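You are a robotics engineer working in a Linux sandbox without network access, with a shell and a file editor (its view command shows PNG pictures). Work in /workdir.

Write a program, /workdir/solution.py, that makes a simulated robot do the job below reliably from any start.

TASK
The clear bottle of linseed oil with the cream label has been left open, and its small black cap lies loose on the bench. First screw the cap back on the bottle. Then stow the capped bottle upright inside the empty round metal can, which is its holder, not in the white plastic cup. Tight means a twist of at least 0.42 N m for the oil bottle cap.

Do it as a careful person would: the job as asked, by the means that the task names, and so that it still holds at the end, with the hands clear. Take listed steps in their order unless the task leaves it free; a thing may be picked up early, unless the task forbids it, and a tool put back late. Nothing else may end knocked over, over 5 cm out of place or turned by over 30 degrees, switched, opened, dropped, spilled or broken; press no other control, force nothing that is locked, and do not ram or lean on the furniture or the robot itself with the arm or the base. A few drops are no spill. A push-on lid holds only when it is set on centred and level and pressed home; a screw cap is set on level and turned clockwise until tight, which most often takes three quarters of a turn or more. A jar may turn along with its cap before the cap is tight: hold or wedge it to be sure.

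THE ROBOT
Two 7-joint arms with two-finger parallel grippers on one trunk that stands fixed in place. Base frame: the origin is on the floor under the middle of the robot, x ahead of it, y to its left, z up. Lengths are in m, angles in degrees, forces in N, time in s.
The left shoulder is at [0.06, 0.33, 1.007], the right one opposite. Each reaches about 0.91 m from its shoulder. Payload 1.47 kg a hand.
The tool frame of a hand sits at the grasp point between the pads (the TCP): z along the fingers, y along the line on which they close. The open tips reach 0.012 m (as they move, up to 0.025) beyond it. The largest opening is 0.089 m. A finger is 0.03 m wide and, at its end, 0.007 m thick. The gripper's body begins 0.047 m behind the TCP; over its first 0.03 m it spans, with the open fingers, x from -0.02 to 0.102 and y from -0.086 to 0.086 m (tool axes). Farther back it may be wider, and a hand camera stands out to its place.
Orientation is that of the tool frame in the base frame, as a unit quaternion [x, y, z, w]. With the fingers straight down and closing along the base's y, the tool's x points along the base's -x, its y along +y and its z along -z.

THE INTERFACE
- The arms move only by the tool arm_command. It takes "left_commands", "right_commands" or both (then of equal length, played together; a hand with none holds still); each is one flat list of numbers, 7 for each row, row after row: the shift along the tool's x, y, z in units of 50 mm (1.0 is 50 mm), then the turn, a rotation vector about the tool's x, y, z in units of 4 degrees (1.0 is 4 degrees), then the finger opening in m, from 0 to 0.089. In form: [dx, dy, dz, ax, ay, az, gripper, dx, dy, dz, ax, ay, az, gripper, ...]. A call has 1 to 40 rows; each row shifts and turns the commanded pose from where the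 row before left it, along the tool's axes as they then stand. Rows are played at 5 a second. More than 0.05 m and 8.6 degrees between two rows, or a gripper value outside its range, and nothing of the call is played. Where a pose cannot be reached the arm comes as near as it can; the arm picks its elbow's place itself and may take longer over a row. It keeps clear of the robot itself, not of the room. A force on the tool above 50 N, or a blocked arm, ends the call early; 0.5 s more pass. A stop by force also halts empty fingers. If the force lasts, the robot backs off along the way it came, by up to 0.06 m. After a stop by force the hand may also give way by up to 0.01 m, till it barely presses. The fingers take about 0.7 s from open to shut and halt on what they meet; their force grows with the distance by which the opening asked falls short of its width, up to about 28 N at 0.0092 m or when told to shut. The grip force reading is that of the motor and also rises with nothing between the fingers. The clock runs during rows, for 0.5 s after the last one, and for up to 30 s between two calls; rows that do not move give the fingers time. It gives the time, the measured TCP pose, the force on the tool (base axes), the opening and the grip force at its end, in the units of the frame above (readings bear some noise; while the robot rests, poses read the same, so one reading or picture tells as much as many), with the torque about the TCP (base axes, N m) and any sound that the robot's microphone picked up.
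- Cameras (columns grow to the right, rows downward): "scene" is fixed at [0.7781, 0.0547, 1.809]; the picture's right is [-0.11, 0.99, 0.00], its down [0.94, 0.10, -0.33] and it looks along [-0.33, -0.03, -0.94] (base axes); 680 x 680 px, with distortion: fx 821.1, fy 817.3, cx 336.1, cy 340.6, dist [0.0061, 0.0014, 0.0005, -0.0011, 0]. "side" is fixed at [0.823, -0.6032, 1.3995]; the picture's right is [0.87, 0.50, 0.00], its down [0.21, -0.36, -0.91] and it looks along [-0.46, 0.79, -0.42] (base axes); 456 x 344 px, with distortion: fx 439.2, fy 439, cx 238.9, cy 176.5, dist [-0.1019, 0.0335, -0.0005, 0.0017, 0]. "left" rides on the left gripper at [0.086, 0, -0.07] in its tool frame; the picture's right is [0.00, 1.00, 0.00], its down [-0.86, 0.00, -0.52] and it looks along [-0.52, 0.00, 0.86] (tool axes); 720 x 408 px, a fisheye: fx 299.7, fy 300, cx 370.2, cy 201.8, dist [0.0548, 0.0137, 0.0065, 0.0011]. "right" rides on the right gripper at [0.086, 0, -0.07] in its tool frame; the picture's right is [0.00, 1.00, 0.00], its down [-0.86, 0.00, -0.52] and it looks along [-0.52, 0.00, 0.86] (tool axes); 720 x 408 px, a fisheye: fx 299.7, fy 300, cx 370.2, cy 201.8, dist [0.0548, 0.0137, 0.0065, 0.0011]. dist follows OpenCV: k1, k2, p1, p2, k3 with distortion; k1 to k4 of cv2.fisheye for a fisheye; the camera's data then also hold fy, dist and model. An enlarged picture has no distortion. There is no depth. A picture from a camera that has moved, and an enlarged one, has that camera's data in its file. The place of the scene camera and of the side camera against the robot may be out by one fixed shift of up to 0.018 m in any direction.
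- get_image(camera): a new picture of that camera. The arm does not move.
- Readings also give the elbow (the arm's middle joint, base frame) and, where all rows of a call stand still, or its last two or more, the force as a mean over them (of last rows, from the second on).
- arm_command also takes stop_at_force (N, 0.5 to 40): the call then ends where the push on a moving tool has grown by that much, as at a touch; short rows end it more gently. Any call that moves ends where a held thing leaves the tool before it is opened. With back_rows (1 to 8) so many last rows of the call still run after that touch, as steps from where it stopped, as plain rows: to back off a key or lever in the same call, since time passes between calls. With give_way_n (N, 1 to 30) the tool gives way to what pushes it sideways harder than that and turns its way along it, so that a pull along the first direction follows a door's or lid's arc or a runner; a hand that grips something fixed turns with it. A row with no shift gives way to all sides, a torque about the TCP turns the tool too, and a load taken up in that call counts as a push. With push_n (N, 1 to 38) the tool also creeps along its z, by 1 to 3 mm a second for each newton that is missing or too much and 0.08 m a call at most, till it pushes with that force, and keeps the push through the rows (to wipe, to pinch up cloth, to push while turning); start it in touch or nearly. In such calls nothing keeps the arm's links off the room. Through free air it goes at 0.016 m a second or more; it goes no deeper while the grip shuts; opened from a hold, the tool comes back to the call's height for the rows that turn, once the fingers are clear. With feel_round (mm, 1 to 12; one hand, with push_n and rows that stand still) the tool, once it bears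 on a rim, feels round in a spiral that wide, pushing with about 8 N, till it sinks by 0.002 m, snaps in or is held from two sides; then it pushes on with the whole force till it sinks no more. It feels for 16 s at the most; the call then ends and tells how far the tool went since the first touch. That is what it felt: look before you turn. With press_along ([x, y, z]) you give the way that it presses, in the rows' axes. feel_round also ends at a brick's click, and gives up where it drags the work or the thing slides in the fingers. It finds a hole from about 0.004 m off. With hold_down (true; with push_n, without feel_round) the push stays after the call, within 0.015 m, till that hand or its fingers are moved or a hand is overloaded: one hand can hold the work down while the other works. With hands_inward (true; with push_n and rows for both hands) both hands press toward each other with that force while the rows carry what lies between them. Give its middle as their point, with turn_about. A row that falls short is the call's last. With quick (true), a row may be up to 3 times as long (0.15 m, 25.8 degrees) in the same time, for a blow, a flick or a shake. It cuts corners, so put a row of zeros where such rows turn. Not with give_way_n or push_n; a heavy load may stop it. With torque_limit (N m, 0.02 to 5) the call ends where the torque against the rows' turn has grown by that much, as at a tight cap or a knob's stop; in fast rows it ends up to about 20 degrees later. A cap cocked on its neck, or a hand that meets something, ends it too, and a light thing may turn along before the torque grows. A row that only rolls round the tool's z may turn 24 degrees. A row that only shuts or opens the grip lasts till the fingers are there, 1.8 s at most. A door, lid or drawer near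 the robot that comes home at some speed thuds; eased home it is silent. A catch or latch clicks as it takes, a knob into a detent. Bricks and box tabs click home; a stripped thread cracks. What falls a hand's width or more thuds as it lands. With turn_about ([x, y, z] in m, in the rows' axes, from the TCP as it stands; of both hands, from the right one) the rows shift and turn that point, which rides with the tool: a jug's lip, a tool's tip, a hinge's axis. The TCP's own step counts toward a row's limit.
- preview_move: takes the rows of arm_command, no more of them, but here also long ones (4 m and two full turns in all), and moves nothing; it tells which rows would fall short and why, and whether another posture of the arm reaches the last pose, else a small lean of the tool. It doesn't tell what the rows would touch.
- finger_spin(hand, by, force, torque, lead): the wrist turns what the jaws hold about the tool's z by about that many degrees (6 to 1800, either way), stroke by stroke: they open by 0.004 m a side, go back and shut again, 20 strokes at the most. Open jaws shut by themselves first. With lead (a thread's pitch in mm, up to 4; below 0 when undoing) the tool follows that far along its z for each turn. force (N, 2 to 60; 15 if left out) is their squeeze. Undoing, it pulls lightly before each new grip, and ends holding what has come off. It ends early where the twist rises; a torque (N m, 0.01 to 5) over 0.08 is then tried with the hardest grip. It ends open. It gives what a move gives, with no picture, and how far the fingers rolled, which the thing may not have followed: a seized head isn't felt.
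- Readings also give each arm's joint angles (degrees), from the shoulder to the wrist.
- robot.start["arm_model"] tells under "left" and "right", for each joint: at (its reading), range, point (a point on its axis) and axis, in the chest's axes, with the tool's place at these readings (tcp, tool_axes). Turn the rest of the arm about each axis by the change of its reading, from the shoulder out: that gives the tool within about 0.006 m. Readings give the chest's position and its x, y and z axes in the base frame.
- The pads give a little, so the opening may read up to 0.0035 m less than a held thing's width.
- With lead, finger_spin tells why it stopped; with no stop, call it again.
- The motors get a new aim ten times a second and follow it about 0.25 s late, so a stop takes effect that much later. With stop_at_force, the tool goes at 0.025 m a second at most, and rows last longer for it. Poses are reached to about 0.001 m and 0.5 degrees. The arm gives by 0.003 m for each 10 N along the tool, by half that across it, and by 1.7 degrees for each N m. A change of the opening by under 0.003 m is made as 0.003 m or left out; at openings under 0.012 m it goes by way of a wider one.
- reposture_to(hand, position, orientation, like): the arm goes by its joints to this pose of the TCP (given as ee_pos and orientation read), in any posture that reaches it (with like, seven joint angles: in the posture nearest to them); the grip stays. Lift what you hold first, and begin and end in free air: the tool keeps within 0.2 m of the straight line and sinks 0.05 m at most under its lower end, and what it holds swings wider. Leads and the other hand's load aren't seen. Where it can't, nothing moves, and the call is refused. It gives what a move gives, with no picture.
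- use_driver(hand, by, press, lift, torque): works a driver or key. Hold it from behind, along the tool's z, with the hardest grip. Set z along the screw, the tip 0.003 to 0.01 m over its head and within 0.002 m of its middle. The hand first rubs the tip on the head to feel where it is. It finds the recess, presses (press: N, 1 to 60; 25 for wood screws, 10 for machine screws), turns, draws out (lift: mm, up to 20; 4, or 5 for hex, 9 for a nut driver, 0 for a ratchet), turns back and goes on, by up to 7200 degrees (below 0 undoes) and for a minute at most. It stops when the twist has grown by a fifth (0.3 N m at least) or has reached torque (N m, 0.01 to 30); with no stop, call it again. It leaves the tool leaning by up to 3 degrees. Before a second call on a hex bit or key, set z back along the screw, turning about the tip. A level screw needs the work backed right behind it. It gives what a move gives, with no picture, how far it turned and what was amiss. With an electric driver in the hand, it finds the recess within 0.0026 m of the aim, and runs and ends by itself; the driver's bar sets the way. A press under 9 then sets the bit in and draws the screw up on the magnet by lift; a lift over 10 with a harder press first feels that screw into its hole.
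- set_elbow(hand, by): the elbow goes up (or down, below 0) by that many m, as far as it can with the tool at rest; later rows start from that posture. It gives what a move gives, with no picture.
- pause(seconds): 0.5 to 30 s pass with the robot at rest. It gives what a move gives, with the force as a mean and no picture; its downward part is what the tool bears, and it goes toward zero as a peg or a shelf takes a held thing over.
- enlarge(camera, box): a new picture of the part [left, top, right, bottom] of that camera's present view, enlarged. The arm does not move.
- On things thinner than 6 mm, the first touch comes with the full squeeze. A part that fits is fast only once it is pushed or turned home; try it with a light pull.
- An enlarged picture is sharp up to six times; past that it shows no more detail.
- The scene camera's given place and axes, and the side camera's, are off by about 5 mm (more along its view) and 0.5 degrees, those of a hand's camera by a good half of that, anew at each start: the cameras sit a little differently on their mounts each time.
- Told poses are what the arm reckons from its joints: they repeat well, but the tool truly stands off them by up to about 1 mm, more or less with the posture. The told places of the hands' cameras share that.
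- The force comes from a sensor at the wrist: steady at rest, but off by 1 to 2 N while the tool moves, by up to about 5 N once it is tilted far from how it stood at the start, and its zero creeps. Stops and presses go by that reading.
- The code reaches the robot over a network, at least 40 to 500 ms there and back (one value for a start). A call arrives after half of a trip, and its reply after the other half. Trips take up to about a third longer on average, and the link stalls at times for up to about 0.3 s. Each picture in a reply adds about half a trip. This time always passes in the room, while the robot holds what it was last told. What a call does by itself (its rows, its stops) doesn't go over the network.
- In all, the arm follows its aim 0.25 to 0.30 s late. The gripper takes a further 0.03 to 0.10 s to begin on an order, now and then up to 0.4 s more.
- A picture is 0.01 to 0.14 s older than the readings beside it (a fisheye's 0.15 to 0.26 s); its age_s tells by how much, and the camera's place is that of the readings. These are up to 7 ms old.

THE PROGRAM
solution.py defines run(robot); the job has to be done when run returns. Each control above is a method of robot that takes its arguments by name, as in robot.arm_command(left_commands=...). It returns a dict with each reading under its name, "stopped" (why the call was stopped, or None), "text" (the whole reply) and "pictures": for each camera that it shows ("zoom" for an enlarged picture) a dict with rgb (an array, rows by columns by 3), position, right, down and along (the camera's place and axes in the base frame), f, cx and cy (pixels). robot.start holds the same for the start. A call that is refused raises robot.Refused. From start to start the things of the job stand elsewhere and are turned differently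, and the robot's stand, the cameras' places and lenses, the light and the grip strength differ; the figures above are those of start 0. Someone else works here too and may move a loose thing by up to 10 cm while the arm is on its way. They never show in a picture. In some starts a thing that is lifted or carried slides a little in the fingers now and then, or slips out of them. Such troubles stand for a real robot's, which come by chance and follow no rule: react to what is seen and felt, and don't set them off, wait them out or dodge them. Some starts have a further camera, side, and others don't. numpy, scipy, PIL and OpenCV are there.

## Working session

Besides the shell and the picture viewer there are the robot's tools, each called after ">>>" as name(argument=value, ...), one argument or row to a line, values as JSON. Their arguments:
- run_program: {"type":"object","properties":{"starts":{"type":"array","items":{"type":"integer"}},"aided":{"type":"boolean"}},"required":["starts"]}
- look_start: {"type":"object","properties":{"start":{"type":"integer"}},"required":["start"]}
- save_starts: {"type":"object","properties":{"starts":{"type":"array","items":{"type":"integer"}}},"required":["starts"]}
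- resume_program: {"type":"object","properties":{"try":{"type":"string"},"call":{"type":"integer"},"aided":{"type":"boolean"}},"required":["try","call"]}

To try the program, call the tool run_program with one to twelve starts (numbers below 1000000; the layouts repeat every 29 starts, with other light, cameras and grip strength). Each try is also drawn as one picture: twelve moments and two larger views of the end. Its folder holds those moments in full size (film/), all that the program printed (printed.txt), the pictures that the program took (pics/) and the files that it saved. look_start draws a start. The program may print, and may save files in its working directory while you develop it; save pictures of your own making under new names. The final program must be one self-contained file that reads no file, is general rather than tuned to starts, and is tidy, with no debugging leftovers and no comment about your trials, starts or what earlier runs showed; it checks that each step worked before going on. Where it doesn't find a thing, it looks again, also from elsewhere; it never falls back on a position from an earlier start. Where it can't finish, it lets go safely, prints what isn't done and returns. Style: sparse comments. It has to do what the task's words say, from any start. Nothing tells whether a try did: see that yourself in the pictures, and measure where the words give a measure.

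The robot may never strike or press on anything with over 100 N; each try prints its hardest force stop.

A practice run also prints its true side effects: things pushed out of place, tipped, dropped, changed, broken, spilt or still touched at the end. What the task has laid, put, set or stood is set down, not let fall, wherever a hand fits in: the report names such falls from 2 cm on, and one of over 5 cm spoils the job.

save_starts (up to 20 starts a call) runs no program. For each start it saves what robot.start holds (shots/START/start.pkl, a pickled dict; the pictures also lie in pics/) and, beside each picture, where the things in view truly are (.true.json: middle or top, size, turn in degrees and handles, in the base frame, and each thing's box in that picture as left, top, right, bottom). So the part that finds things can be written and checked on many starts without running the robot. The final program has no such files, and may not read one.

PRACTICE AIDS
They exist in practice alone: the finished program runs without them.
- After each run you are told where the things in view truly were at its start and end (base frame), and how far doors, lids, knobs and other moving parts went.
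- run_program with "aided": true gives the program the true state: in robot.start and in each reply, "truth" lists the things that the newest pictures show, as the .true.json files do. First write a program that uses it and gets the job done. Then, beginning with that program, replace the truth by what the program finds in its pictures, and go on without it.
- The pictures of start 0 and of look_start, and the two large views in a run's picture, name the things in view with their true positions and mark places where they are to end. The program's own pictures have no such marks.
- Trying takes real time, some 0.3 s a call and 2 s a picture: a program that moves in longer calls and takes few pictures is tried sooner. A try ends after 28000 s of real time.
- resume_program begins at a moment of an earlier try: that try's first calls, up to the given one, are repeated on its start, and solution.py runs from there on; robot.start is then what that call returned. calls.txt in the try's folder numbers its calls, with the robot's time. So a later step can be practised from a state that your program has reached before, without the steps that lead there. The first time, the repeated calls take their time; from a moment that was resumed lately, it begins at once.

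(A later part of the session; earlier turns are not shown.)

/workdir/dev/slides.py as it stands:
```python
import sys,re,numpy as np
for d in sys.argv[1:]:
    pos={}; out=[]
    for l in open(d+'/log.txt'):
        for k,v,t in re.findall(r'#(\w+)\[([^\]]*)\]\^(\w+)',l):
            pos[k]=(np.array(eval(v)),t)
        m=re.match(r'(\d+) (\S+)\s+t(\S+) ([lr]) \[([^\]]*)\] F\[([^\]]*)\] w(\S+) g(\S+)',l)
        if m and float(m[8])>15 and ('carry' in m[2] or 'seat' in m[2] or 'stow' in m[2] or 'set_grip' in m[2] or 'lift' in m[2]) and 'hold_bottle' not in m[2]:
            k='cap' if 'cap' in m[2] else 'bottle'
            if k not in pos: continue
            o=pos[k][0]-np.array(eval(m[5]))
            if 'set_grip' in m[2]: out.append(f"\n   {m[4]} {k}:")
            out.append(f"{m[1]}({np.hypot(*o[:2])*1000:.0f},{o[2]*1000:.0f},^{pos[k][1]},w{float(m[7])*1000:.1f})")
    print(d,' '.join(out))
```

```bash
cd /workdir; grep -E '^(62|63|64) ' runs/021_start13/log.txt; grep -v '^ *$' runs/021_start13/log.txt | cut -c1-260 | tail -n +200 | grep -v -E 'find|look<'; for d in runs/021_*; do echo == $d; grep -E '^>> (edge|carry|can yaw|lowered|work|cap depth|Setback)' $d/log.txt | cut -c1-130; done
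```

```text
62 move<seat_cap  t93.7 l [0.5994,0.2005,1.1128] F[0.1,0.0,0.0] w0.0 g22.9 q[10,18,5,70,-1,93,101] heard: thud | stopped in row 7 (left hand): the held thing left the tool; the commanded pose is now the measured one #cap[0.61,0.187,0.888]^0
63 rest<clear_hands  
64 set_grip<withdraw<park<clear_hands  t96.4 l [0.5994,0.2005,1.1127] F[0.1,0.1,-0.1] w0.018 g0.1 q[10,18,5,69,-1,93,101] 
145 set_grip<withdraw<park<tighten  t224.7 l [0.5448,0.0471,1.0629] F[0.0,-0.2,0.1] w0.0513 g0.0 q[160,-57,-80,75,-59,106,-82]  #bottle[0.546,0.048,0.964]^0 #cap[0.546,0.049,1.044]^0
146 move<withdraw<park<tighten  t226.2 l [0.5444,0.0478,1.1156] F[0.0,-0.2,0.0] w0.0513 g0.1 q[166,-52,-81,63,-58,113,-86]  #cap[0.546,0.048,1.044]^0
147 park<tighten  t228.9 l [0.4767,0.3491,1.2097] F[-0.2,-0.3,0.3] w0.0513 g0.0 q[118,-55,-51,76,-55,130,-103] 
148 park<tighten  t234.0 l [0.4772,0.3497,1.2091] F[0.2,0.2,0.5] w0.0513 g0.1 q[66,-65,-38,128,-54,67,26] 
149 park<tighten  t236.3 l [0.4204,0.3302,1.21] F[0.3,0.1,0.3] w0.0513 g0.1 q[0,-53,0,138,0,50,0] 
150 rest<park<tighten  
151 set_grip<withdraw<tighten  t239.3 r [0.5394,0.0461,0.9595] F[1.2,0.7,-0.9] w0.0887 g0.1 q[-64,-82,94,137,-6,-34,88]  #bottle[0.546,0.047,0.964]^0 #cap[0.546,0.047,1.044]^0
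152 move<withdraw<tighten  t241.0 r [0.4915,0.0331,0.967] F[1.3,0.3,-1.1] w0.0887 g0.0 q[-53,-81,92,146,-6,-33,87] 
153 move<withdraw<tighten  t243.2 r [0.4916,0.0341,1.1156] F[0.4,0.6,-1.1] w0.0887 g0.1 q[-24,-28,59,132,-36,6,64] 
154 rest<move<withdraw<tighten  
155 move<withdraw<tighten  t245.5 r [0.4945,0.0301,1.1148] F[0.7,0.2,-0.6] w0.0887 g0.0 q[-25,-28,59,133,-36,4,64] 
156 travel<reach_bottle<move_bottle<stow  t247.2 r [0.5011,0.0129,1.1292] F[0.0,0.1,-0.9] w0.0887 g0.1 q[42,-15,-4,133,-4,7,3] 
159 move<reach_bottle<move_bottle<stow  t250.3 r [0.5055,0.0173,1.0032] F[0.4,0.5,-1.2] w0.0887 g0.1 q[32,2,7,146,1,-31,-1] 
161 move<reach_bottle<move_bottle<stow  t252.6 r [0.5418,0.0458,0.9802] F[0.6,-0.1,-1.5] w0.0887 g0.1 q[33,13,6,137,3,-32,-3] 
165 set_grip<clasp<move_bottle<stow  t255.6 r [0.5416,0.0457,0.9804] F[0.5,-0.1,-1.2] w0.0647 g0.0 q[33,13,6,137,3,-33,-3] 
166 set_grip<clasp<move_bottle<stow  t257.6 r [0.5417,0.0456,0.9806] F[0.4,-0.1,-1.2] w0.0589 g28.0 q[33,13,6,137,3,-33,-3]  #bottle[0.545,0.048,0.964]^0 #cap[0.545,0.048,1.044]^0
>> carry 0.05070813698677461 False [ 0.57783179 -0.11943495  0.98026995] [ 0.61376266 -0.2840909   0.98026995] 4.739207565820077
167 move<carry_low<move_bottle<stow  t258.7 r [0.5417,0.0455,0.988] F[0.6,0.2,-3.2] w0.0589 g27.6 q[32,12,6,137,3,-31,-3]  #bottle[0.545,0.048,0.972]^0 #cap[0.545,0.048,1.051]^0
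168 move<carry_low<move_bottle<stow  t262.0 r [0.578,-0.1193,0.9882] F[0.5,0.2,-2.7] w0.058 g25.7 q[24,4,0,147,3,-34,-2]  #bottle[0.581,-0.118,0.971]^0 #cap[0.581,-0.118,1.051]^0
169 move<carry_low<move_bottle<stow  t265.3 r [0.6145,-0.2836,0.9882] F[0.7,0.3,-2.6] w0.058 g25.7 q[14,3,-9,148,0,-34,1]  #bottle[0.618,-0.284,0.971]^0 #cap[0.617,-0.284,1.051]^0
170 lower<carry_low<move_bottle<stow  t268.4 r [0.6136,-0.2837,0.9807] F[0.5,0.5,-0.4] w0.058 g25.8 q[13,5,-9,148,0,-36,1] stopped in row 11 (right hand): the force on the tool changed by as much as was asked; the commanded pose now lies on the row's line,as f
171 set_grip<withdraw<move_bottle<stow  t270.0 r [0.6136,-0.2837,0.9807] F[0.7,0.4,-0.5] w0.0887 g0.1 q[13,5,-9,148,0,-36,1]  #cap[0.617,-0.283,1.044]^0
172 move<withdraw<move_bottle<stow  t271.7 r [0.5698,-0.287,1.0031] F[0.6,0.3,-0.3] w0.0887 g0.1 q[14,-7,-8,156,3,-32,-3] 
173 move<withdraw<move_bottle<stow  t273.6 r [0.5686,-0.2863,1.1156] F[0.7,0.2,-0.3] w0.0887 g0.0 q[4,-23,3,149,12,-8,-10] 
>> can yaw -9.206228129632287 0.011778328290922957
174 travel<stow  t275.3 r [0.5401,-0.4076,1.1306] F[0.8,0.2,-0.2] w0.0887 g0.1 q[-14,-30,5,146,9,10,-7] 
176 travel<reach_bottle<stow  t277.4 r [0.5631,-0.2874,1.1304] F[0.4,0.0,-0.3] w0.0887 g0.0 q[-2,-26,8,142,11,9,-8] 
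179 move<reach_bottle<stow  t280.3 r [0.5674,-0.2875,1.0134] F[0.6,0.6,-0.8] w0.0887 g0.1 q[17,-9,-10,156,6,-30,-6] 
181 move<reach_bottle<stow  t282.6 r [0.6137,-0.283,0.9906] F[0.5,0.2,-0.7] w0.0887 g0.0 q[17,3,-12,148,0,-34,0] 
183 set_grip<clasp<stow  t284.8 r [0.6133,-0.2832,0.9905] F[0.7,0.3,-0.6] w0.0647 g0.0 q[17,3,-12,148,0,-34,0] 
184 set_grip<clasp<stow  t286.2 r [0.6132,-0.2827,0.9906] F[0.8,-0.5,-0.4] w0.058 g28.2 q[17,3,-12,148,1,-34,0]  #cap[0.617,-0.282,1.044]^0
185 move<stow  t288.0 r [0.6132,-0.2819,1.064] F[0.8,0.5,-2.7] w0.0331 g28.1 q[16,-8,-8,145,10,-20,-9] stopped in row 5 (right hand): the held thing left the tool; the commanded pose is now the measured one #bottle[0.617,-0.282,0.969]^0 #cap[0.617,-0.282,1.049
>> Setback: stopped in row 5 (right hand): the held thing left the tool; the commanded pose is now the measured one
186 rest<clear_hands  
187 rest<clear_hands  
188 lower<clear_hands  t292.3 r [0.6134,-0.2819,1.0589] F[0.8,0.3,-0.1] w0.0331 g27.5 q[17,-8,-9,145,9,-21,-8] stopped in row 4 (right hand): the force on the tool changed by as much as was asked; the commanded pose now lies on the row's line,as far along as t
189 set_grip<withdraw<park<clear_hands  t293.9 r [0.6133,-0.2818,1.0588] F[0.8,0.5,-0.3] w0.0887 g0.2 q[17,-8,-9,145,8,-21,-8]  #cap[0.617,-0.282,1.044]^0
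190 move<withdraw<park<clear_hands  t295.6 r [0.5689,-0.2863,1.0813] F[1.0,0.0,-0.6] w0.0887 g0.0 q[11,-19,-2,152,14,-16,-12] 
191 move<withdraw<park<clear_hands  t296.9 r [0.5689,-0.2857,1.115] F[0.7,0.2,-0.6] w0.0887 g0.0 q[6,-23,3,148,15,-8,-12] 
192 park<clear_hands  t299.6 r [0.4213,-0.3293,1.2105] F[0.2,0.3,0.0] w0.0887 g0.1 q[-4,-53,1,138,8,51,-10] 
193 park<clear_hands  t301.5 r [0.4201,-0.3297,1.2105] F[0.2,0.2,-0.1] w0.0887 g0.0 q[-7,-53,4,138,8,50,-6] 
>> found {'can': [0.595, -0.417], 'cup': [0.678, -0.05], 'bottle': [0.614, -0.284]} 0.472
>> can yaw -9.208552716905638 0.011359793092489134
197 travel<stow  t305.5 r [0.54,-0.4074,1.1299] F[0.6,0.5,0.4] w0.0887 g0.1 q[-12,-30,4,145,7,10,-5] 
199 travel<reach_bottle<stow  t307.7 r [0.5593,-0.2886,1.1302] F[0.2,0.0,-0.2] w0.0887 g0.1 q[-1,-27,6,143,9,10,-7] 
202 move<reach_bottle<stow  t310.5 r [0.5671,-0.2854,1.0135] F[0.5,0.2,-0.4] w0.0887 g0.0 q[15,-9,-8,156,6,-30,-4] 
204 move<reach_bottle<stow  t312.9 r [0.6119,-0.2812,0.9903] F[0.6,0.4,-0.4] w0.0887 g0.0 q[15,3,-10,148,0,-34,1] 
206 set_grip<clasp<stow  t314.8 r [0.612,-0.2813,0.9899] F[0.7,0.2,-0.3] w0.0647 g0.2 q[15,3,-10,148,0,-34,1] 
207 set_grip<clasp<stow  t316.9 r [0.6121,-0.2815,0.9901] F[0.6,0.1,-0.3] w0.0577 g28.0 q[15,3,-10,148,0,-34,1]  #bottle[0.617,-0.281,0.964]^0 #cap[0.617,-0.281,1.044]^0
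208 move<stow  t319.3 r [0.613,-0.2814,1.1106] F[0.8,0.2,-2.8] w0.0577 g27.8 q[5,-13,3,141,15,-11,-12]  #bottle[0.618,-0.281,1.085]^0 #cap[0.618,-0.281,1.164]^0
209 move<stow  t321.6 r [0.5944,-0.4108,1.11] F[0.8,0.4,-2.4] w0.0577 g27.7 q[-10,-16,5,144,15,-10,-12]  #bottle[0.599,-0.411,1.084]^0 #cap[0.6,-0.411,1.163]^0
210 lower<stow  t328.7 r [0.5948,-0.4099,0.9942] F[1.1,0.6,-0.2] w0.0577 g28.0 q[1,0,-9,151,2,-33,-1] stopped in row 32 (right hand): the force on the tool changed by as much as was asked; the commanded pose now lies on the row's line,as far along as the tool 
>> lowered 0.003930047501302214
211 set_grip<withdraw<stow  t330.4 r [0.5939,-0.4105,0.994] F[0.8,0.3,-0.1] w0.0884 g0.2 q[1,0,-9,151,2,-33,-1]  #bottle[0.599,-0.411,0.968]^0 #cap[0.599,-0.411,1.048]^0
212 move<withdraw<stow  t332.1 r [0.55,-0.403,1.0166] F[1.0,0.3,0.1] w0.0884 g0.0 q[1,-13,-6,159,8,-29,-6] 
213 move<withdraw<stow  t333.8 r [0.5496,-0.403,1.1156] F[0.7,0.3,-0.1] w0.0884 g0.1 q[-11,-27,5,151,15,-7,-11] 
216 rest<clear_hands  
217 rest<clear_hands  
218 park<clear_hands  t340.1 r [0.4211,-0.3299,1.209] F[0.3,0.3,0.1] w0.0884 g0.1 q[-20,-55,14,138,13,52,-2] 
219 park<clear_hands  t342.1 r [0.4196,-0.3291,1.21] F[0.6,0.1,-0.1] w0.0884 g0.0 q[-14,-54,8,138,14,51,-11] 
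>> Done: the cap is tight and the bottle stands in the can.
== runs/021_start1
>> carry 0.0 False [0.59972466 0.21187355 0.907     ] [0.601 0.275 0.907] 94.2065959177386
>> work 0.29 [0.551 0.105] 10.0
>> carry 0.0 False [0.69333469 0.0660742  0.98026995] [0.54733314 0.10753011 0.98026995] -34.60548445130037
>> cap depth 0.026600000000000092
>> edge 0.16709999999999997 0.16710000000000005
>> edge 0.1581999999999999 0.1576
>> edge 0.15439999999999995 0.15500000000000005
>> can yaw 29.86949669114754 0.0
>> lowered 0.004630047501302248
== runs/021_start13
>> work 0.21 [0.572 0.045] 15.0
>> carry 0.0 False [0.65167486 0.07635359 0.98026995] [0.5681074  0.04716678 0.98026995] -29.102089401907325
>> Setback: stopped in row 7 (left hand): the held thing left the tool; the commanded pose is now the measured one
>> work 0.24 [0.547 0.045] 15.0
>> carry 0.0 False [0.56411312 0.04588112 0.98026995] [0.54315499 0.04725016 0.98026995] -30.3368368523889
>> cap depth 0.02700000000000009
>> edge 0.1678999999999999 0.1675
>> edge 0.15819999999999984 0.15819999999999992
>> edge 0.15509999999999988 0.15589999999999996
>> carry 0.05070813698677461 False [ 0.57783179 -0.11943495  0.98026995] [ 0.61376266 -0.2840909   0.98026995] 4.739207565820077
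>> can yaw -9.206228129632287 0.011778328290922957
>> Setback: stopped in row 5 (right hand): the held thing left the tool; the commanded pose is now the measured one
>> can yaw -9.208552716905638 0.011359793092489134
>> lowered 0.003930047501302214
== runs/021_start14
>> work 0.24 [ 0.524 -0.015] 15.0
>> carry 0.0 False [ 0.55986976 -0.0014631   0.98026995] [ 0.52042518 -0.01234143  0.98026995] -36.63798836767329
>> cap depth 0.024600000000000104
>> edge 0.1577999999999999 0.15520000000000003
>> edge 0.1548 0.1546000000000001
>> carry 0.009775890817186552 False [ 0.52613228 -0.12581011  0.98026995] [ 0.53207805 -0.18662985  0.98026995] -23.43570901954615
>> can yaw -33.90525815312312 0.0
>> lowered 0.003730047501302236
== runs/021_start15
>> work 0.24 [ 5.20000000e-01 -1.38777878e-16] 15.0
>> carry 0.0001597027485978972 False [0.57065408 0.01082116 0.98026995] [0.51638059 0.00259754 0.98026995] -35.66587184221779
>> cap depth 0.02700000000000009
>> edge 0.16679999999999995 0.16720000000000004
>> edge 0.15719999999999987 0.15779999999999997
>> edge 0.1548 0.15480000000000008
>> carry 0.04511085143749504 False [ 0.50417561 -0.08775926  0.98026995] [ 0.54415472 -0.22667489  0.98026995] -18.23586099852957
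>> can yaw -42.065418236045566 0.0
>> lowered 0.004030047501302203
== runs/021_start16
>> work 0.21 [0.52  0.045] 15.0
>> carry 0.0 False [0.58627227 0.10417481 0.98026995] [0.516678   0.04796844 0.98026995] -41.7830683006531
>> cap depth 0.027800000000000085
>> edge 0.16679999999999992 0.1676
>> edge 0.15789999999999982 0.1582999999999999
>> edge 0.15439999999999993 0.1554
>> carry 0.0 False [ 0.5276457  -0.11217051  0.98026995] [ 0.53854565 -0.27109218  0.98026995] -23.23243085360388
>> can yaw -28.510413793721412 0.004839772224030314
>> lowered 0.004030047501302203
== runs/021_start17
>> work 0.21 [0.56  0.045] 15.0
>> carry 0.0 False [0.61104971 0.07286845 0.98026995] [0.55612971 0.0472064  0.98026995] -29.686858398996637
>> cap depth 0.02680000000000009
>> edge 0.16799999999999995 0.16700000000000007
>> edge 0.1581999999999999 0.1576
>> edge 0.15649999999999994 0.15510000000000004
>> carry 0.015680276540535165 False [ 0.55331172 -0.12301864  0.98026995] [ 0.70174103 -0.19299165  0.98026995] 12.041061111827567
>> can yaw 3.896792778927983 0.0
>> lowered 0.014630047501302146
== runs/021_start18
>> work 0.57 [0.499 0.075] 0.0
>> carry 0.0 False [0.59453509 0.07749176 0.98026995] [0.49645431 0.07865606 0.98026995] -55.15083043019956
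>> cap depth 0.028200000000000083
>> edge 0.16659999999999991 0.1676
>> edge 0.1572999999999998 0.1584999999999999
>> edge 0.15419999999999992 0.1554
>> can yaw 7.098756142337301 0.0
>> lowered 0.003630047501302247
== runs/021_start19
>> work 0.2 [0.572 0.075] 15.0
>> carry 0.0 False [0.66042492 0.12109511 0.98026995] [0.56801281 0.07698736 0.98026995] -26.493358677369432
>> cap depth 0.026200000000000095
>> edge 0.16719999999999982 0.1663999999999999
>> edge 0.15779999999999994 0.15720000000000003
>> edge 0.15469999999999984 0.15409999999999993
>> carry 0.0 False [ 0.56155245 -0.03194269  0.98026995] [ 0.60857669 -0.08897523  0.98026995] 23.71788842285522
>> can yaw 13.374352954989181 0.0
>> lowered 0.003830047501302225
== runs/021_start2
>> work 0.44 [0.503 0.075] 5.0
>> carry 0.0 False [0.60602425 0.07600945 0.98026995] [0.50043934 0.07864559 0.98026995] -54.91590881596716
>> cap depth 0.027400000000000087
>> edge 0.15919999999999992 0.15940000000000001
>> edge 0.15479999999999997 0.15500000000000005
>> can yaw 5.9845321398294935 0.0
>> lowered 0.00553004750130226
== runs/021_start4
>> work 0.21 [0.576 0.045] 15.0
>> carry 0.0 False [0.67145717 0.09628536 0.98026995] [0.57210044 0.04715424 0.98026995] -28.91769349745601
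>> cap depth 0.026400000000000094
>> edge 0.16859999999999983 0.16819999999999993
>> edge 0.15889999999999999 0.1587000000000001
>> edge 0.15639999999999987 0.15579999999999997
>> carry 0.07023280331853868 False [ 0.57187938 -0.08095915  0.98026995] [ 0.62073354 -0.15508008  0.98026995] -2.820521245225194
>> can yaw -24.217166913296683 0.0
>> lowered 0.004730047501302237
== runs/021_start6
>> work 0.22 [0.516 0.045] 15.0
>> carry 0.0 False [0.56067919 0.07863207 0.98026995] [0.51296198 0.04825849 0.98026995] -47.005383208083515
>> cap depth 0.022400000000000118
>> Setback: the cap has slid in the fingers
>> work 0.02 [0.50640055 0.04633273] 15.0
>> cap depth 0.0256000000000001
>> edge 0.1672999999999998 0.16629999999999992
>> edge 0.15809999999999996 0.15690000000000007
>> edge 0.15489999999999984 0.15409999999999993
>> carry 0.04400631905756303 False [ 0.51187413 -0.06224011  0.98026995] [ 0.56307662 -0.21849455  0.98026995] -17.75028346329872
>> can yaw -40.88136857162534 0.0
>> lowered 0.003030047501302202
== runs/021_start7
>> work 0.22 [0.528 0.045] 15.0
>> carry 0.0192946512763931 False [0.66267806 0.07211419 0.98026995] [0.52419485 0.04731692 0.98026995] -31.33685006705874
>> cap depth 0.027600000000000086
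>> edge 0.15729999999999983 0.1582999999999999
>> edge 0.15399999999999991 0.1554
>> carry 0.010891833230017215 False [ 0.51584572 -0.14136068  0.98026995] [ 0.65555234 -0.17175813  0.98026995] 35.033086660754094
>> can yaw 6.023031085405023 0.0
>> lowered 0.004130047501302192
```

```bash
cd /workdir; grep -v '^ *$' runs/021_start17/log.txt | tail -n 42 | cut -c1-330; python3 dev/slides.py runs/021_* | head -80
```

```text
100 set_grip<clasp<move_bottle<stow  t139.9 r [0.554,0.0481,0.9775] F[5.7,1.1,0.8] w0.0644 g0.0 q[58,16,-24,134,-8,-32,11] 
101 set_grip<clasp<move_bottle<stow  t141.2 r [0.5543,0.0478,0.9777] F[5.7,1.2,0.6] w0.0577 g27.7 q[58,16,-24,134,-8,-32,11]  #bottle[0.558,0.05,0.964]^0 #cap[0.558,0.05,1.044]^0
>> carry 0.015680276540535165 False [ 0.55331172 -0.12301864  0.98026995] [ 0.70174103 -0.19299165  0.98026995] 12.041061111827567
102 move<carry_low<move_bottle<stow  t142.2 r [0.5544,0.0477,0.9855] F[5.4,1.3,-1.4] w0.0577 g28.2 q[58,15,-24,134,-8,-30,11]  #bottle[0.558,0.05,0.972]^0 #cap[0.558,0.05,1.051]^0
103 move<carry_low<move_bottle<stow  t145.3 r [0.5518,-0.1221,0.9871] F[5.3,1.5,-1.5] w0.0577 g27.8 q[52,0,-30,152,-4,-35,2]  #bottle[0.556,-0.121,0.973]^0 #cap[0.556,-0.121,1.053]^0
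104 move<carry_low<move_bottle<stow  t148.2 r [0.6998,-0.1924,0.9876] F[4.9,1.3,-1.8] w0.0577 g27.3 q[38,21,-33,126,-20,-29,25]  #bottle[0.704,-0.191,0.974]^0 #cap[0.704,-0.191,1.053]^0
105 lower<carry_low<move_bottle<stow  t151.7 r [0.6999,-0.1928,0.9778] F[5.2,1.2,0.2] w0.0577 g27.5 q[38,22,-33,126,-19,-30,25] stopped in row 14 (right hand): the force on the tool changed by as much as was asked; the commanded pose now lies on the row's line,as far along as the tool got #bottle[0.704,-0.192,0.964]^0 #cap[0.704
106 set_grip<withdraw<move_bottle<stow  t153.0 r [0.6999,-0.1928,0.9778] F[5.2,1.3,0.0] w0.0888 g0.1 q[38,22,-33,126,-19,-30,25] 
107 move<withdraw<move_bottle<stow  t154.5 r [0.6561,-0.2024,1.0] F[5.0,0.9,0.1] w0.0888 g0.0 q[45,12,-38,136,-14,-29,16] 
108 move<withdraw<move_bottle<stow  t156.9 r [0.6558,-0.2014,1.1154] F[5.0,1.5,0.4] w0.0888 g0.2 q[4,-4,11,130,16,-9,-14] 
>> can yaw 3.896792778927983 0.0
109 travel<stow  t158.5 r [0.7537,-0.2835,1.1297] F[4.5,0.6,-0.1] w0.0888 g0.0 q[-19,12,23,104,-17,10,13] 
110 look<stow right
   find right r0.045 h0.090 -> ([0.8264, -0.2749], [1.003, 1.0, 0.0])
111 travel<reach_bottle<stow  t160.4 r [0.6516,-0.2036,1.13] F[4.6,1.2,0.4] w0.0888 g0.1 q[-18,-7,31,124,13,7,-10] 
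112 look<sight_bottle<reach_bottle<stow right
113 enlarge<find<logged<sight_bottle<reach_bottle<stow right
   find right r0.017 h0.172 -> ([0.7041, -0.1913], [0.979, 0.931, 0.069])
114 move<reach_bottle<stow  t162.6 r [0.6557,-0.2015,1.0128] F[5.1,1.5,0.2] w0.0888 g0.0 q[2,8,12,136,6,-28,-6] 
115 look<sight_bottle<reach_bottle<stow right
   find right r0.017 h0.172 -> ([0.7045, -0.1898], [1.03, 0.847, 0.0])
116 move<reach_bottle<stow  t164.5 r [0.699,-0.1911,0.9905] F[5.2,1.2,0.3] w0.0888 g0.1 q[5,18,10,127,8,-28,-9] 
117 look<sight_bottle<reach_bottle<stow right
   find right r0.017 h0.172 -> ([0.7024, -0.1908], [1.028, 0.958, 0.014])
118 set_grip<clasp<stow  t166.2 r [0.699,-0.1913,0.99] F[5.3,1.2,0.3] w0.0647 g0.1 q[5,18,10,127,8,-28,-9] 
119 set_grip<clasp<stow  t167.5 r [0.6991,-0.1915,0.9903] F[5.2,1.0,0.5] w0.0577 g27.5 q[4,18,10,127,8,-28,-9]  #bottle[0.704,-0.191,0.964]^0 #cap[0.704,-0.191,1.044]^0
120 move<stow  t169.7 r [0.6994,-0.1921,1.1105] F[5.2,0.7,-2.1] w0.0577 g28.0 q[21,5,-6,121,17,-9,-15]  #bottle[0.704,-0.191,1.085]^0 #cap[0.704,-0.191,1.164]^0
121 move<stow  t172.0 r [0.8215,-0.2757,1.1104] F[4.7,1.3,-2.0] w0.0577 g27.2 q[11,25,-6,93,17,-2,-14]  #bottle[0.826,-0.275,1.075]^5 #cap[0.82,-0.276,1.154]^5
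122 lower<stow  t178.6 r [0.8217,-0.276,1.0049] F[5.1,1.1,-0.1] w0.0577 g27.4 q[2,33,5,99,15,-16,-16] stopped in row 30 (right hand): the force on the tool changed by as much as was asked; the commanded pose now lies on the row's line,as far along as the tool got #bottle[0.827,-0.276,0.969]^5 #cap[0.82,-0.276,1.049]^5
>> lowered 0.014630047501302146
123 set_grip<withdraw<stow  t180.0 r [0.8217,-0.276,1.0049] F[4.7,1.2,0.4] w0.0888 g0.0 q[2,33,5,99,15,-16,-16]  #bottle[0.834,-0.276,0.968]^0 #cap[0.834,-0.276,1.048]^0
124 move<withdraw<stow  t181.5 r [0.7765,-0.2786,1.0269] F[4.7,1.2,-0.1] w0.0888 g0.0 q[0,24,7,110,14,-18,-15] 
125 move<withdraw<stow  t183.2 r [0.777,-0.2787,1.1157] F[5.0,1.3,0.3] w0.0888 g0.0 q[12,16,-6,105,17,-4,-14] 
126 look<stow right
127 enlarge<find<logged<update<check<stow right
   find right r0.017 h0.172 -> ([0.8355, -0.2746], [1.004, 0.958, 0.042])
   find right r0.045 h0.090 -> ([0.8265, -0.2736], [1.012, 0.806, 0.028])
128 rest<clear_hands  
129 rest<clear_hands  
130 park<clear_hands  t189.4 r [0.4206,-0.3293,1.2104] F[3.4,1.0,0.2] w0.0888 g0.1 q[18,-54,-11,138,-15,51,9] 
131 park<clear_hands  t191.1 r [0.4204,-0.329,1.211] F[3.2,1.0,0.0] w0.0888 g0.1 q[15,-54,-8,138,-16,52,12] 
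>> Done: the cap is tight and the bottle stands in the can.
runs/021_start1 
   l cap: 19(2,-18,^0,w33.5) 20(2,-18,^0,w33.5) 21(1,-18,^0,w33.5) 22(2,-18,^0,w33.5) 23(2,-18,^0,w33.5) 
   l bottle: 39(5,-17,^0,w58.4) 40(4,-17,^0,w58.4) 41(22,-26,^1,w58.4) 42(22,-25,^1,w58.4) 43(22,-25,^1,w58.4) 
   l cap: 75(1,-18,^0,w33.5) 76(1,-18,^0,w33.5) 77(1,-18,^1,w33.5) 81(1,-18,^1,w33.5) 82(1,-18,^1,w33.5) 84(1,-18,^0,w33.5) 
   r bottle: 113(5,-27,^0,w59.5) 114(6,-27,^0,w59.5) 115(6,-26,^0,w59.5) 117(5,-27,^1,w59.5) 118(6,-27,^1,w59.5)
runs/021_start13 
   l bottle: 25(8,-16,^0,w59.7) 26(8,-16,^0,w59.7) 27(15,-25,^5,w60.3) 28(16,-25,^5,w60.3) 29(16,-25,^5,w60.3) 
   l cap: 61(0,-18,^0,w33.6) 62(17,-225,^0,w0.0) 
   l bottle: 90(5,-16,^0,w59.7) 92(4,-24,^0,w59.7) 93(5,-24,^0,w59.7) 94(5,-24,^0,w59.7) 
   l cap: 126(2,-19,^0,w33.1) 127(2,-18,^0,w33.1) 128(2,-18,^0,w33.1) 132(2,-18,^0,w33.1) 133(3,-18,^0,w33.1) 135(2,-18,^0,w33.1) 
   r bottle: 166(4,-17,^0,w58.9) 167(4,-16,^0,w58.9) 168(3,-17,^0,w58.0) 169(4,-17,^0,w58.0) 170(3,-17,^0,w58.0) 
   r bottle: 184(4,-27,^0,w58.0) 185(4,-95,^0,w33.1) 
   r bottle: 207(5,-26,^0,w57.7) 208(5,-26,^0,w57.7) 209(5,-26,^0,w57.7) 210(5,-26,^0,w57.7)
runs/021_start14 
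   l bottle: 25(3,-16,^0,w59.2) 26(3,-16,^0,w59.2) 27(4,-16,^0,w59.2) 28(3,-16,^0,w59.2) 29(4,-15,^0,w59.2) 
   l cap: 61(2,-19,^0,w33.6) 62(3,-18,^0,w32.9) 63(2,-16,^0,w32.9) 67(2,-16,^0,w32.9) 68(2,-15,^0,w32.9) 
   l cap: 76(1,-17,^0,w33.1) 
   r bottle: 104(3,-16,^0,w57.6) 105(4,-17,^0,w57.6) 106(3,-16,^0,w57.6) 107(3,-16,^0,w57.6) 108(3,-16,^0,w57.6) 
   r bottle: 122(5,-26,^0,w59.5) 123(5,-26,^0,w59.5) 124(5,-26,^0,w59.5) 125(5,-26,^0,w59.5)
runs/021_start15 
   l bottle: 21(3,-17,^0,w58.0) 22(2,-17,^0,w58.0) 23(3,-17,^0,w58.0) 24(2,-17,^0,w58.0) 25(3,-17,^0,w58.0) 
   l cap: 57(2,-18,^0,w33.7) 58(2,-19,^0,w33.7) 59(2,-18,^0,w33.7) 63(2,-18,^0,w33.7) 64(2,-18,^0,w33.7) 66(2,-18,^0,w33.7) 
   r bottle: 94(3,-17,^0,w59.7) 95(3,-17,^0,w59.7) 96(3,-17,^0,w59.7) 97(3,-17,^0,w59.7) 98(3,-17,^0,w59.7) 
   r bottle: 112(5,-26,^0,w59.7) 113(5,-26,^0,w59.7) 114(5,-26,^0,w59.7) 115(5,-26,^0,w59.7)
runs/021_start16 
   l bottle: 27(3,-17,^0,w59.1) 28(2,-18,^0,w59.1) 29(3,-17,^0,w59.1) 30(2,-17,^0,w59.1) 31(2,-17,^0,w59.1) 
   l cap: 67(1,-19,^0,w33.6) 68(1,-18,^0,w33.6) 69(1,-18,^1,w33.6) 73(1,-19,^1,w33.6) 74(0,-19,^1,w33.6) 76(1,-18,^0,w33.6) 
   r bottle: 106(3,-17,^0,w59.6) 107(4,-18,^0,w59.6) 108(9,-25,^1,w57.5) 109(10,-25,^0,w58.0) 110(9,-25,^1,w58.0) 
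   r bottle: 124(3,-26,^0,w58.0) 125(3,-27,^0,w58.0) 126(4,-26,^0,w58.0) 127(4,-26,^0,w58.0)
runs/021_start17 
   l bottle: 27(3,-17,^0,w58.5) 28(3,-16,^0,w58.5) 29(3,-16,^0,w58.5) 30(4,-17,^0,w58.5) 31(3,-17,^0,w58.5) 
   l cap: 63(2,-18,^0,w33.6) 64(2,-18,^0,w33.6) 65(2,-18,^0,w33.3) 69(2,-18,^0,w33.3) 70(3,-18,^0,w33.3) 72(2,-18,^1,w33.3) 
   r bottle: 101(4,-14,^0,w57.7) 102(4,-14,^0,w57.7) 103(4,-14,^0,w57.7) 104(4,-14,^0,w57.7) 105(4,-14,^0,w57.7) 
   r bottle: 119(5,-26,^0,w57.7) 120(5,-26,^0,w57.7) 121(5,-35,^5,w57.7) 122(5,-36,^5,w57.7)
runs/021_start18 
   l bottle: 23(2,-15,^0,w59.2) 24(3,-15,^0,w59.2) 25(2,-15,^0,w59.2) 26(2,-16,^0,w59.2) 27(2,-15,^0,w59.2) 
   l cap: 63(0,-19,^0,w33.1) 64(1,-19,^0,w33.1) 65(1,-19,^0,w33.1) 69(1,-18,^0,w33.1) 70(0,-19,^0,w33.1) 72(0,-18,^0,w33.1) 
   r bottle: 100(7,-26,^0,w59.6) 101(8,-26,^0,w59.6) 102(7,-26,^0,w59.6) 103(7,-26,^0,w59.6)
runs/021_start19 
   l bottle: 23(5,-16,^0,w59.3) 24(5,-16,^0,w59.3) 25(5,-15,^0,w59.3) 26(5,-16,^0,w59.3) 27(4,-16,^0,w59.3) 
   l cap: 59(1,-18,^0,w33.5) 60(1,-18,^0,w33.5) 61(1,-17,^0,w33.5) 65(2,-18,^0,w33.5) 66(1,-17,^0,w33.5) 68(1,-17,^0,w33.5) 
   r bottle: 97(6,-17,^0,w59.3) 98(6,-17,^0,w59.3) 99(7,-17,^0,w59.3) 100(6,-17,^0,w59.3) 101(6,-17,^0,w59.3) 
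   r bottle: 115(5,-27,^1,w58.8) 116(5,-26,^0,w58.8) 117(5,-26,^0,w58.8) 118(6,-26,^0,w58.8)
runs/021_start2 
   l bottle: 29(9,-16,^0,w57.6) 30(9,-16,^0,w57.6) 31(9,-20,^1,w57.6) 32(9,-20,^1,w57.6) 33(9,-21,^1,w57.6) 
   l cap: 69(1,-18,^0,w33.6) 70(1,-19,^0,w33.6) 71(1,-19,^0,w33.6) 75(1,-18,^0,w33.1) 76(1,-18,^0,w33.1) 
   r bottle: 105(3,-28,^0,w59.3) 106(3,-27,^0,w59.3) 107(2,-27,^0,w58.8) 108(2,-28,^0,w58.8)
runs/021_start4 
   l bottle: 23(5,-16,^0,w58.0) 24(5,-16,^0,w58.0) 25(5,-16,^0,w58.0) 26(6,-15,^0,w58.0) 27(5,-16,^0,w58.0) 
   l cap: 59(2,-19,^0,w33.7) 60(2,-19,^0,w33.7) 61(2,-19,^0,w33.7) 65(2,-19,^0,w33.7) 66(2,-19,^0,w33.7) 68(2,-19,^0,w33.7) 
   r bottle: 99(4,-17,^0,w58.0) 100(4,-16,^0,w58.0) 101(8,-25,^1,w58.8) 102(9,-24,^0,w58.8) 103(9,-24,^0,w58.8) 
   r bottle: 117(4,-27,^0,w58.8) 118(4,-27,^0,w58.8) 119(3,-27,^1,w58.0) 120(3,-27,^1,w58.0)
runs/021_start6 
   l bottle: 25(2,-17,^0,w58.8) 26(2,-16,^0,w58.8) 27(1,-16,^0,w58.8) 28(2,-16,^0,w58.8) 29(1,-17,^0,w58.8) 
   l cap: 65(0,-18,^0,w33.2) 66(0,-13,^1,w32.8) 67(1,-13,^1,w32.8) 
   l cap: 119(1,-17,^0,w33.2) 120(1,-17,^0,w33.2) 121(1,-17,^0,w33.2) 125(1,-18,^0,w33.2) 126(1,-17,^0,w33.2) 128(0,-17,^0,w33.2) 
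   r bottle: 157(5,-16,^0,w58.4) 158(5,-15,^0,w58.4) 159(5,-16,^0,w58.4) 160(5,-16,^1,w58.4) 161(6,-16,^0,w58.4) 
   r bottle: 175(5,-25,^0,w59.6) 176(5,-26,^0,w59.6) 177(5,-26,^0,w59.6) 178(5,-25,^0,w59.6)
runs/021_start7 
   l bottle: 21(7,-16,^0,w59.6) 22(7,-16,^0,w59.6) 23(7,-16,^0,w59.6) 24(7,-16,^0,w59.6) 25(7,-16,^0,w59.6) 
   l cap: 57(1,-19,^0,w33.2) 58(2,-19,^0,w33.2) 59(1,-18,^0,w33.2) 63(1,-19,^0,w33.2) 64(1,-18,^0,w33.2) 
   r bottle: 92(6,-15,^0,w58.8) 93(6,-15,^0,w58.8) 94(6,-15,^0,w58.8) 95(7,-15,^0,w58.8) 96(7,-15,^0,w58.8) 
   r bottle: 110(5,-26,^0,w58.8) 111(6,-26,^0,w58.8) 112(6,-27,^0,w58.8) 113(5,-26,^0,w58.8)
```

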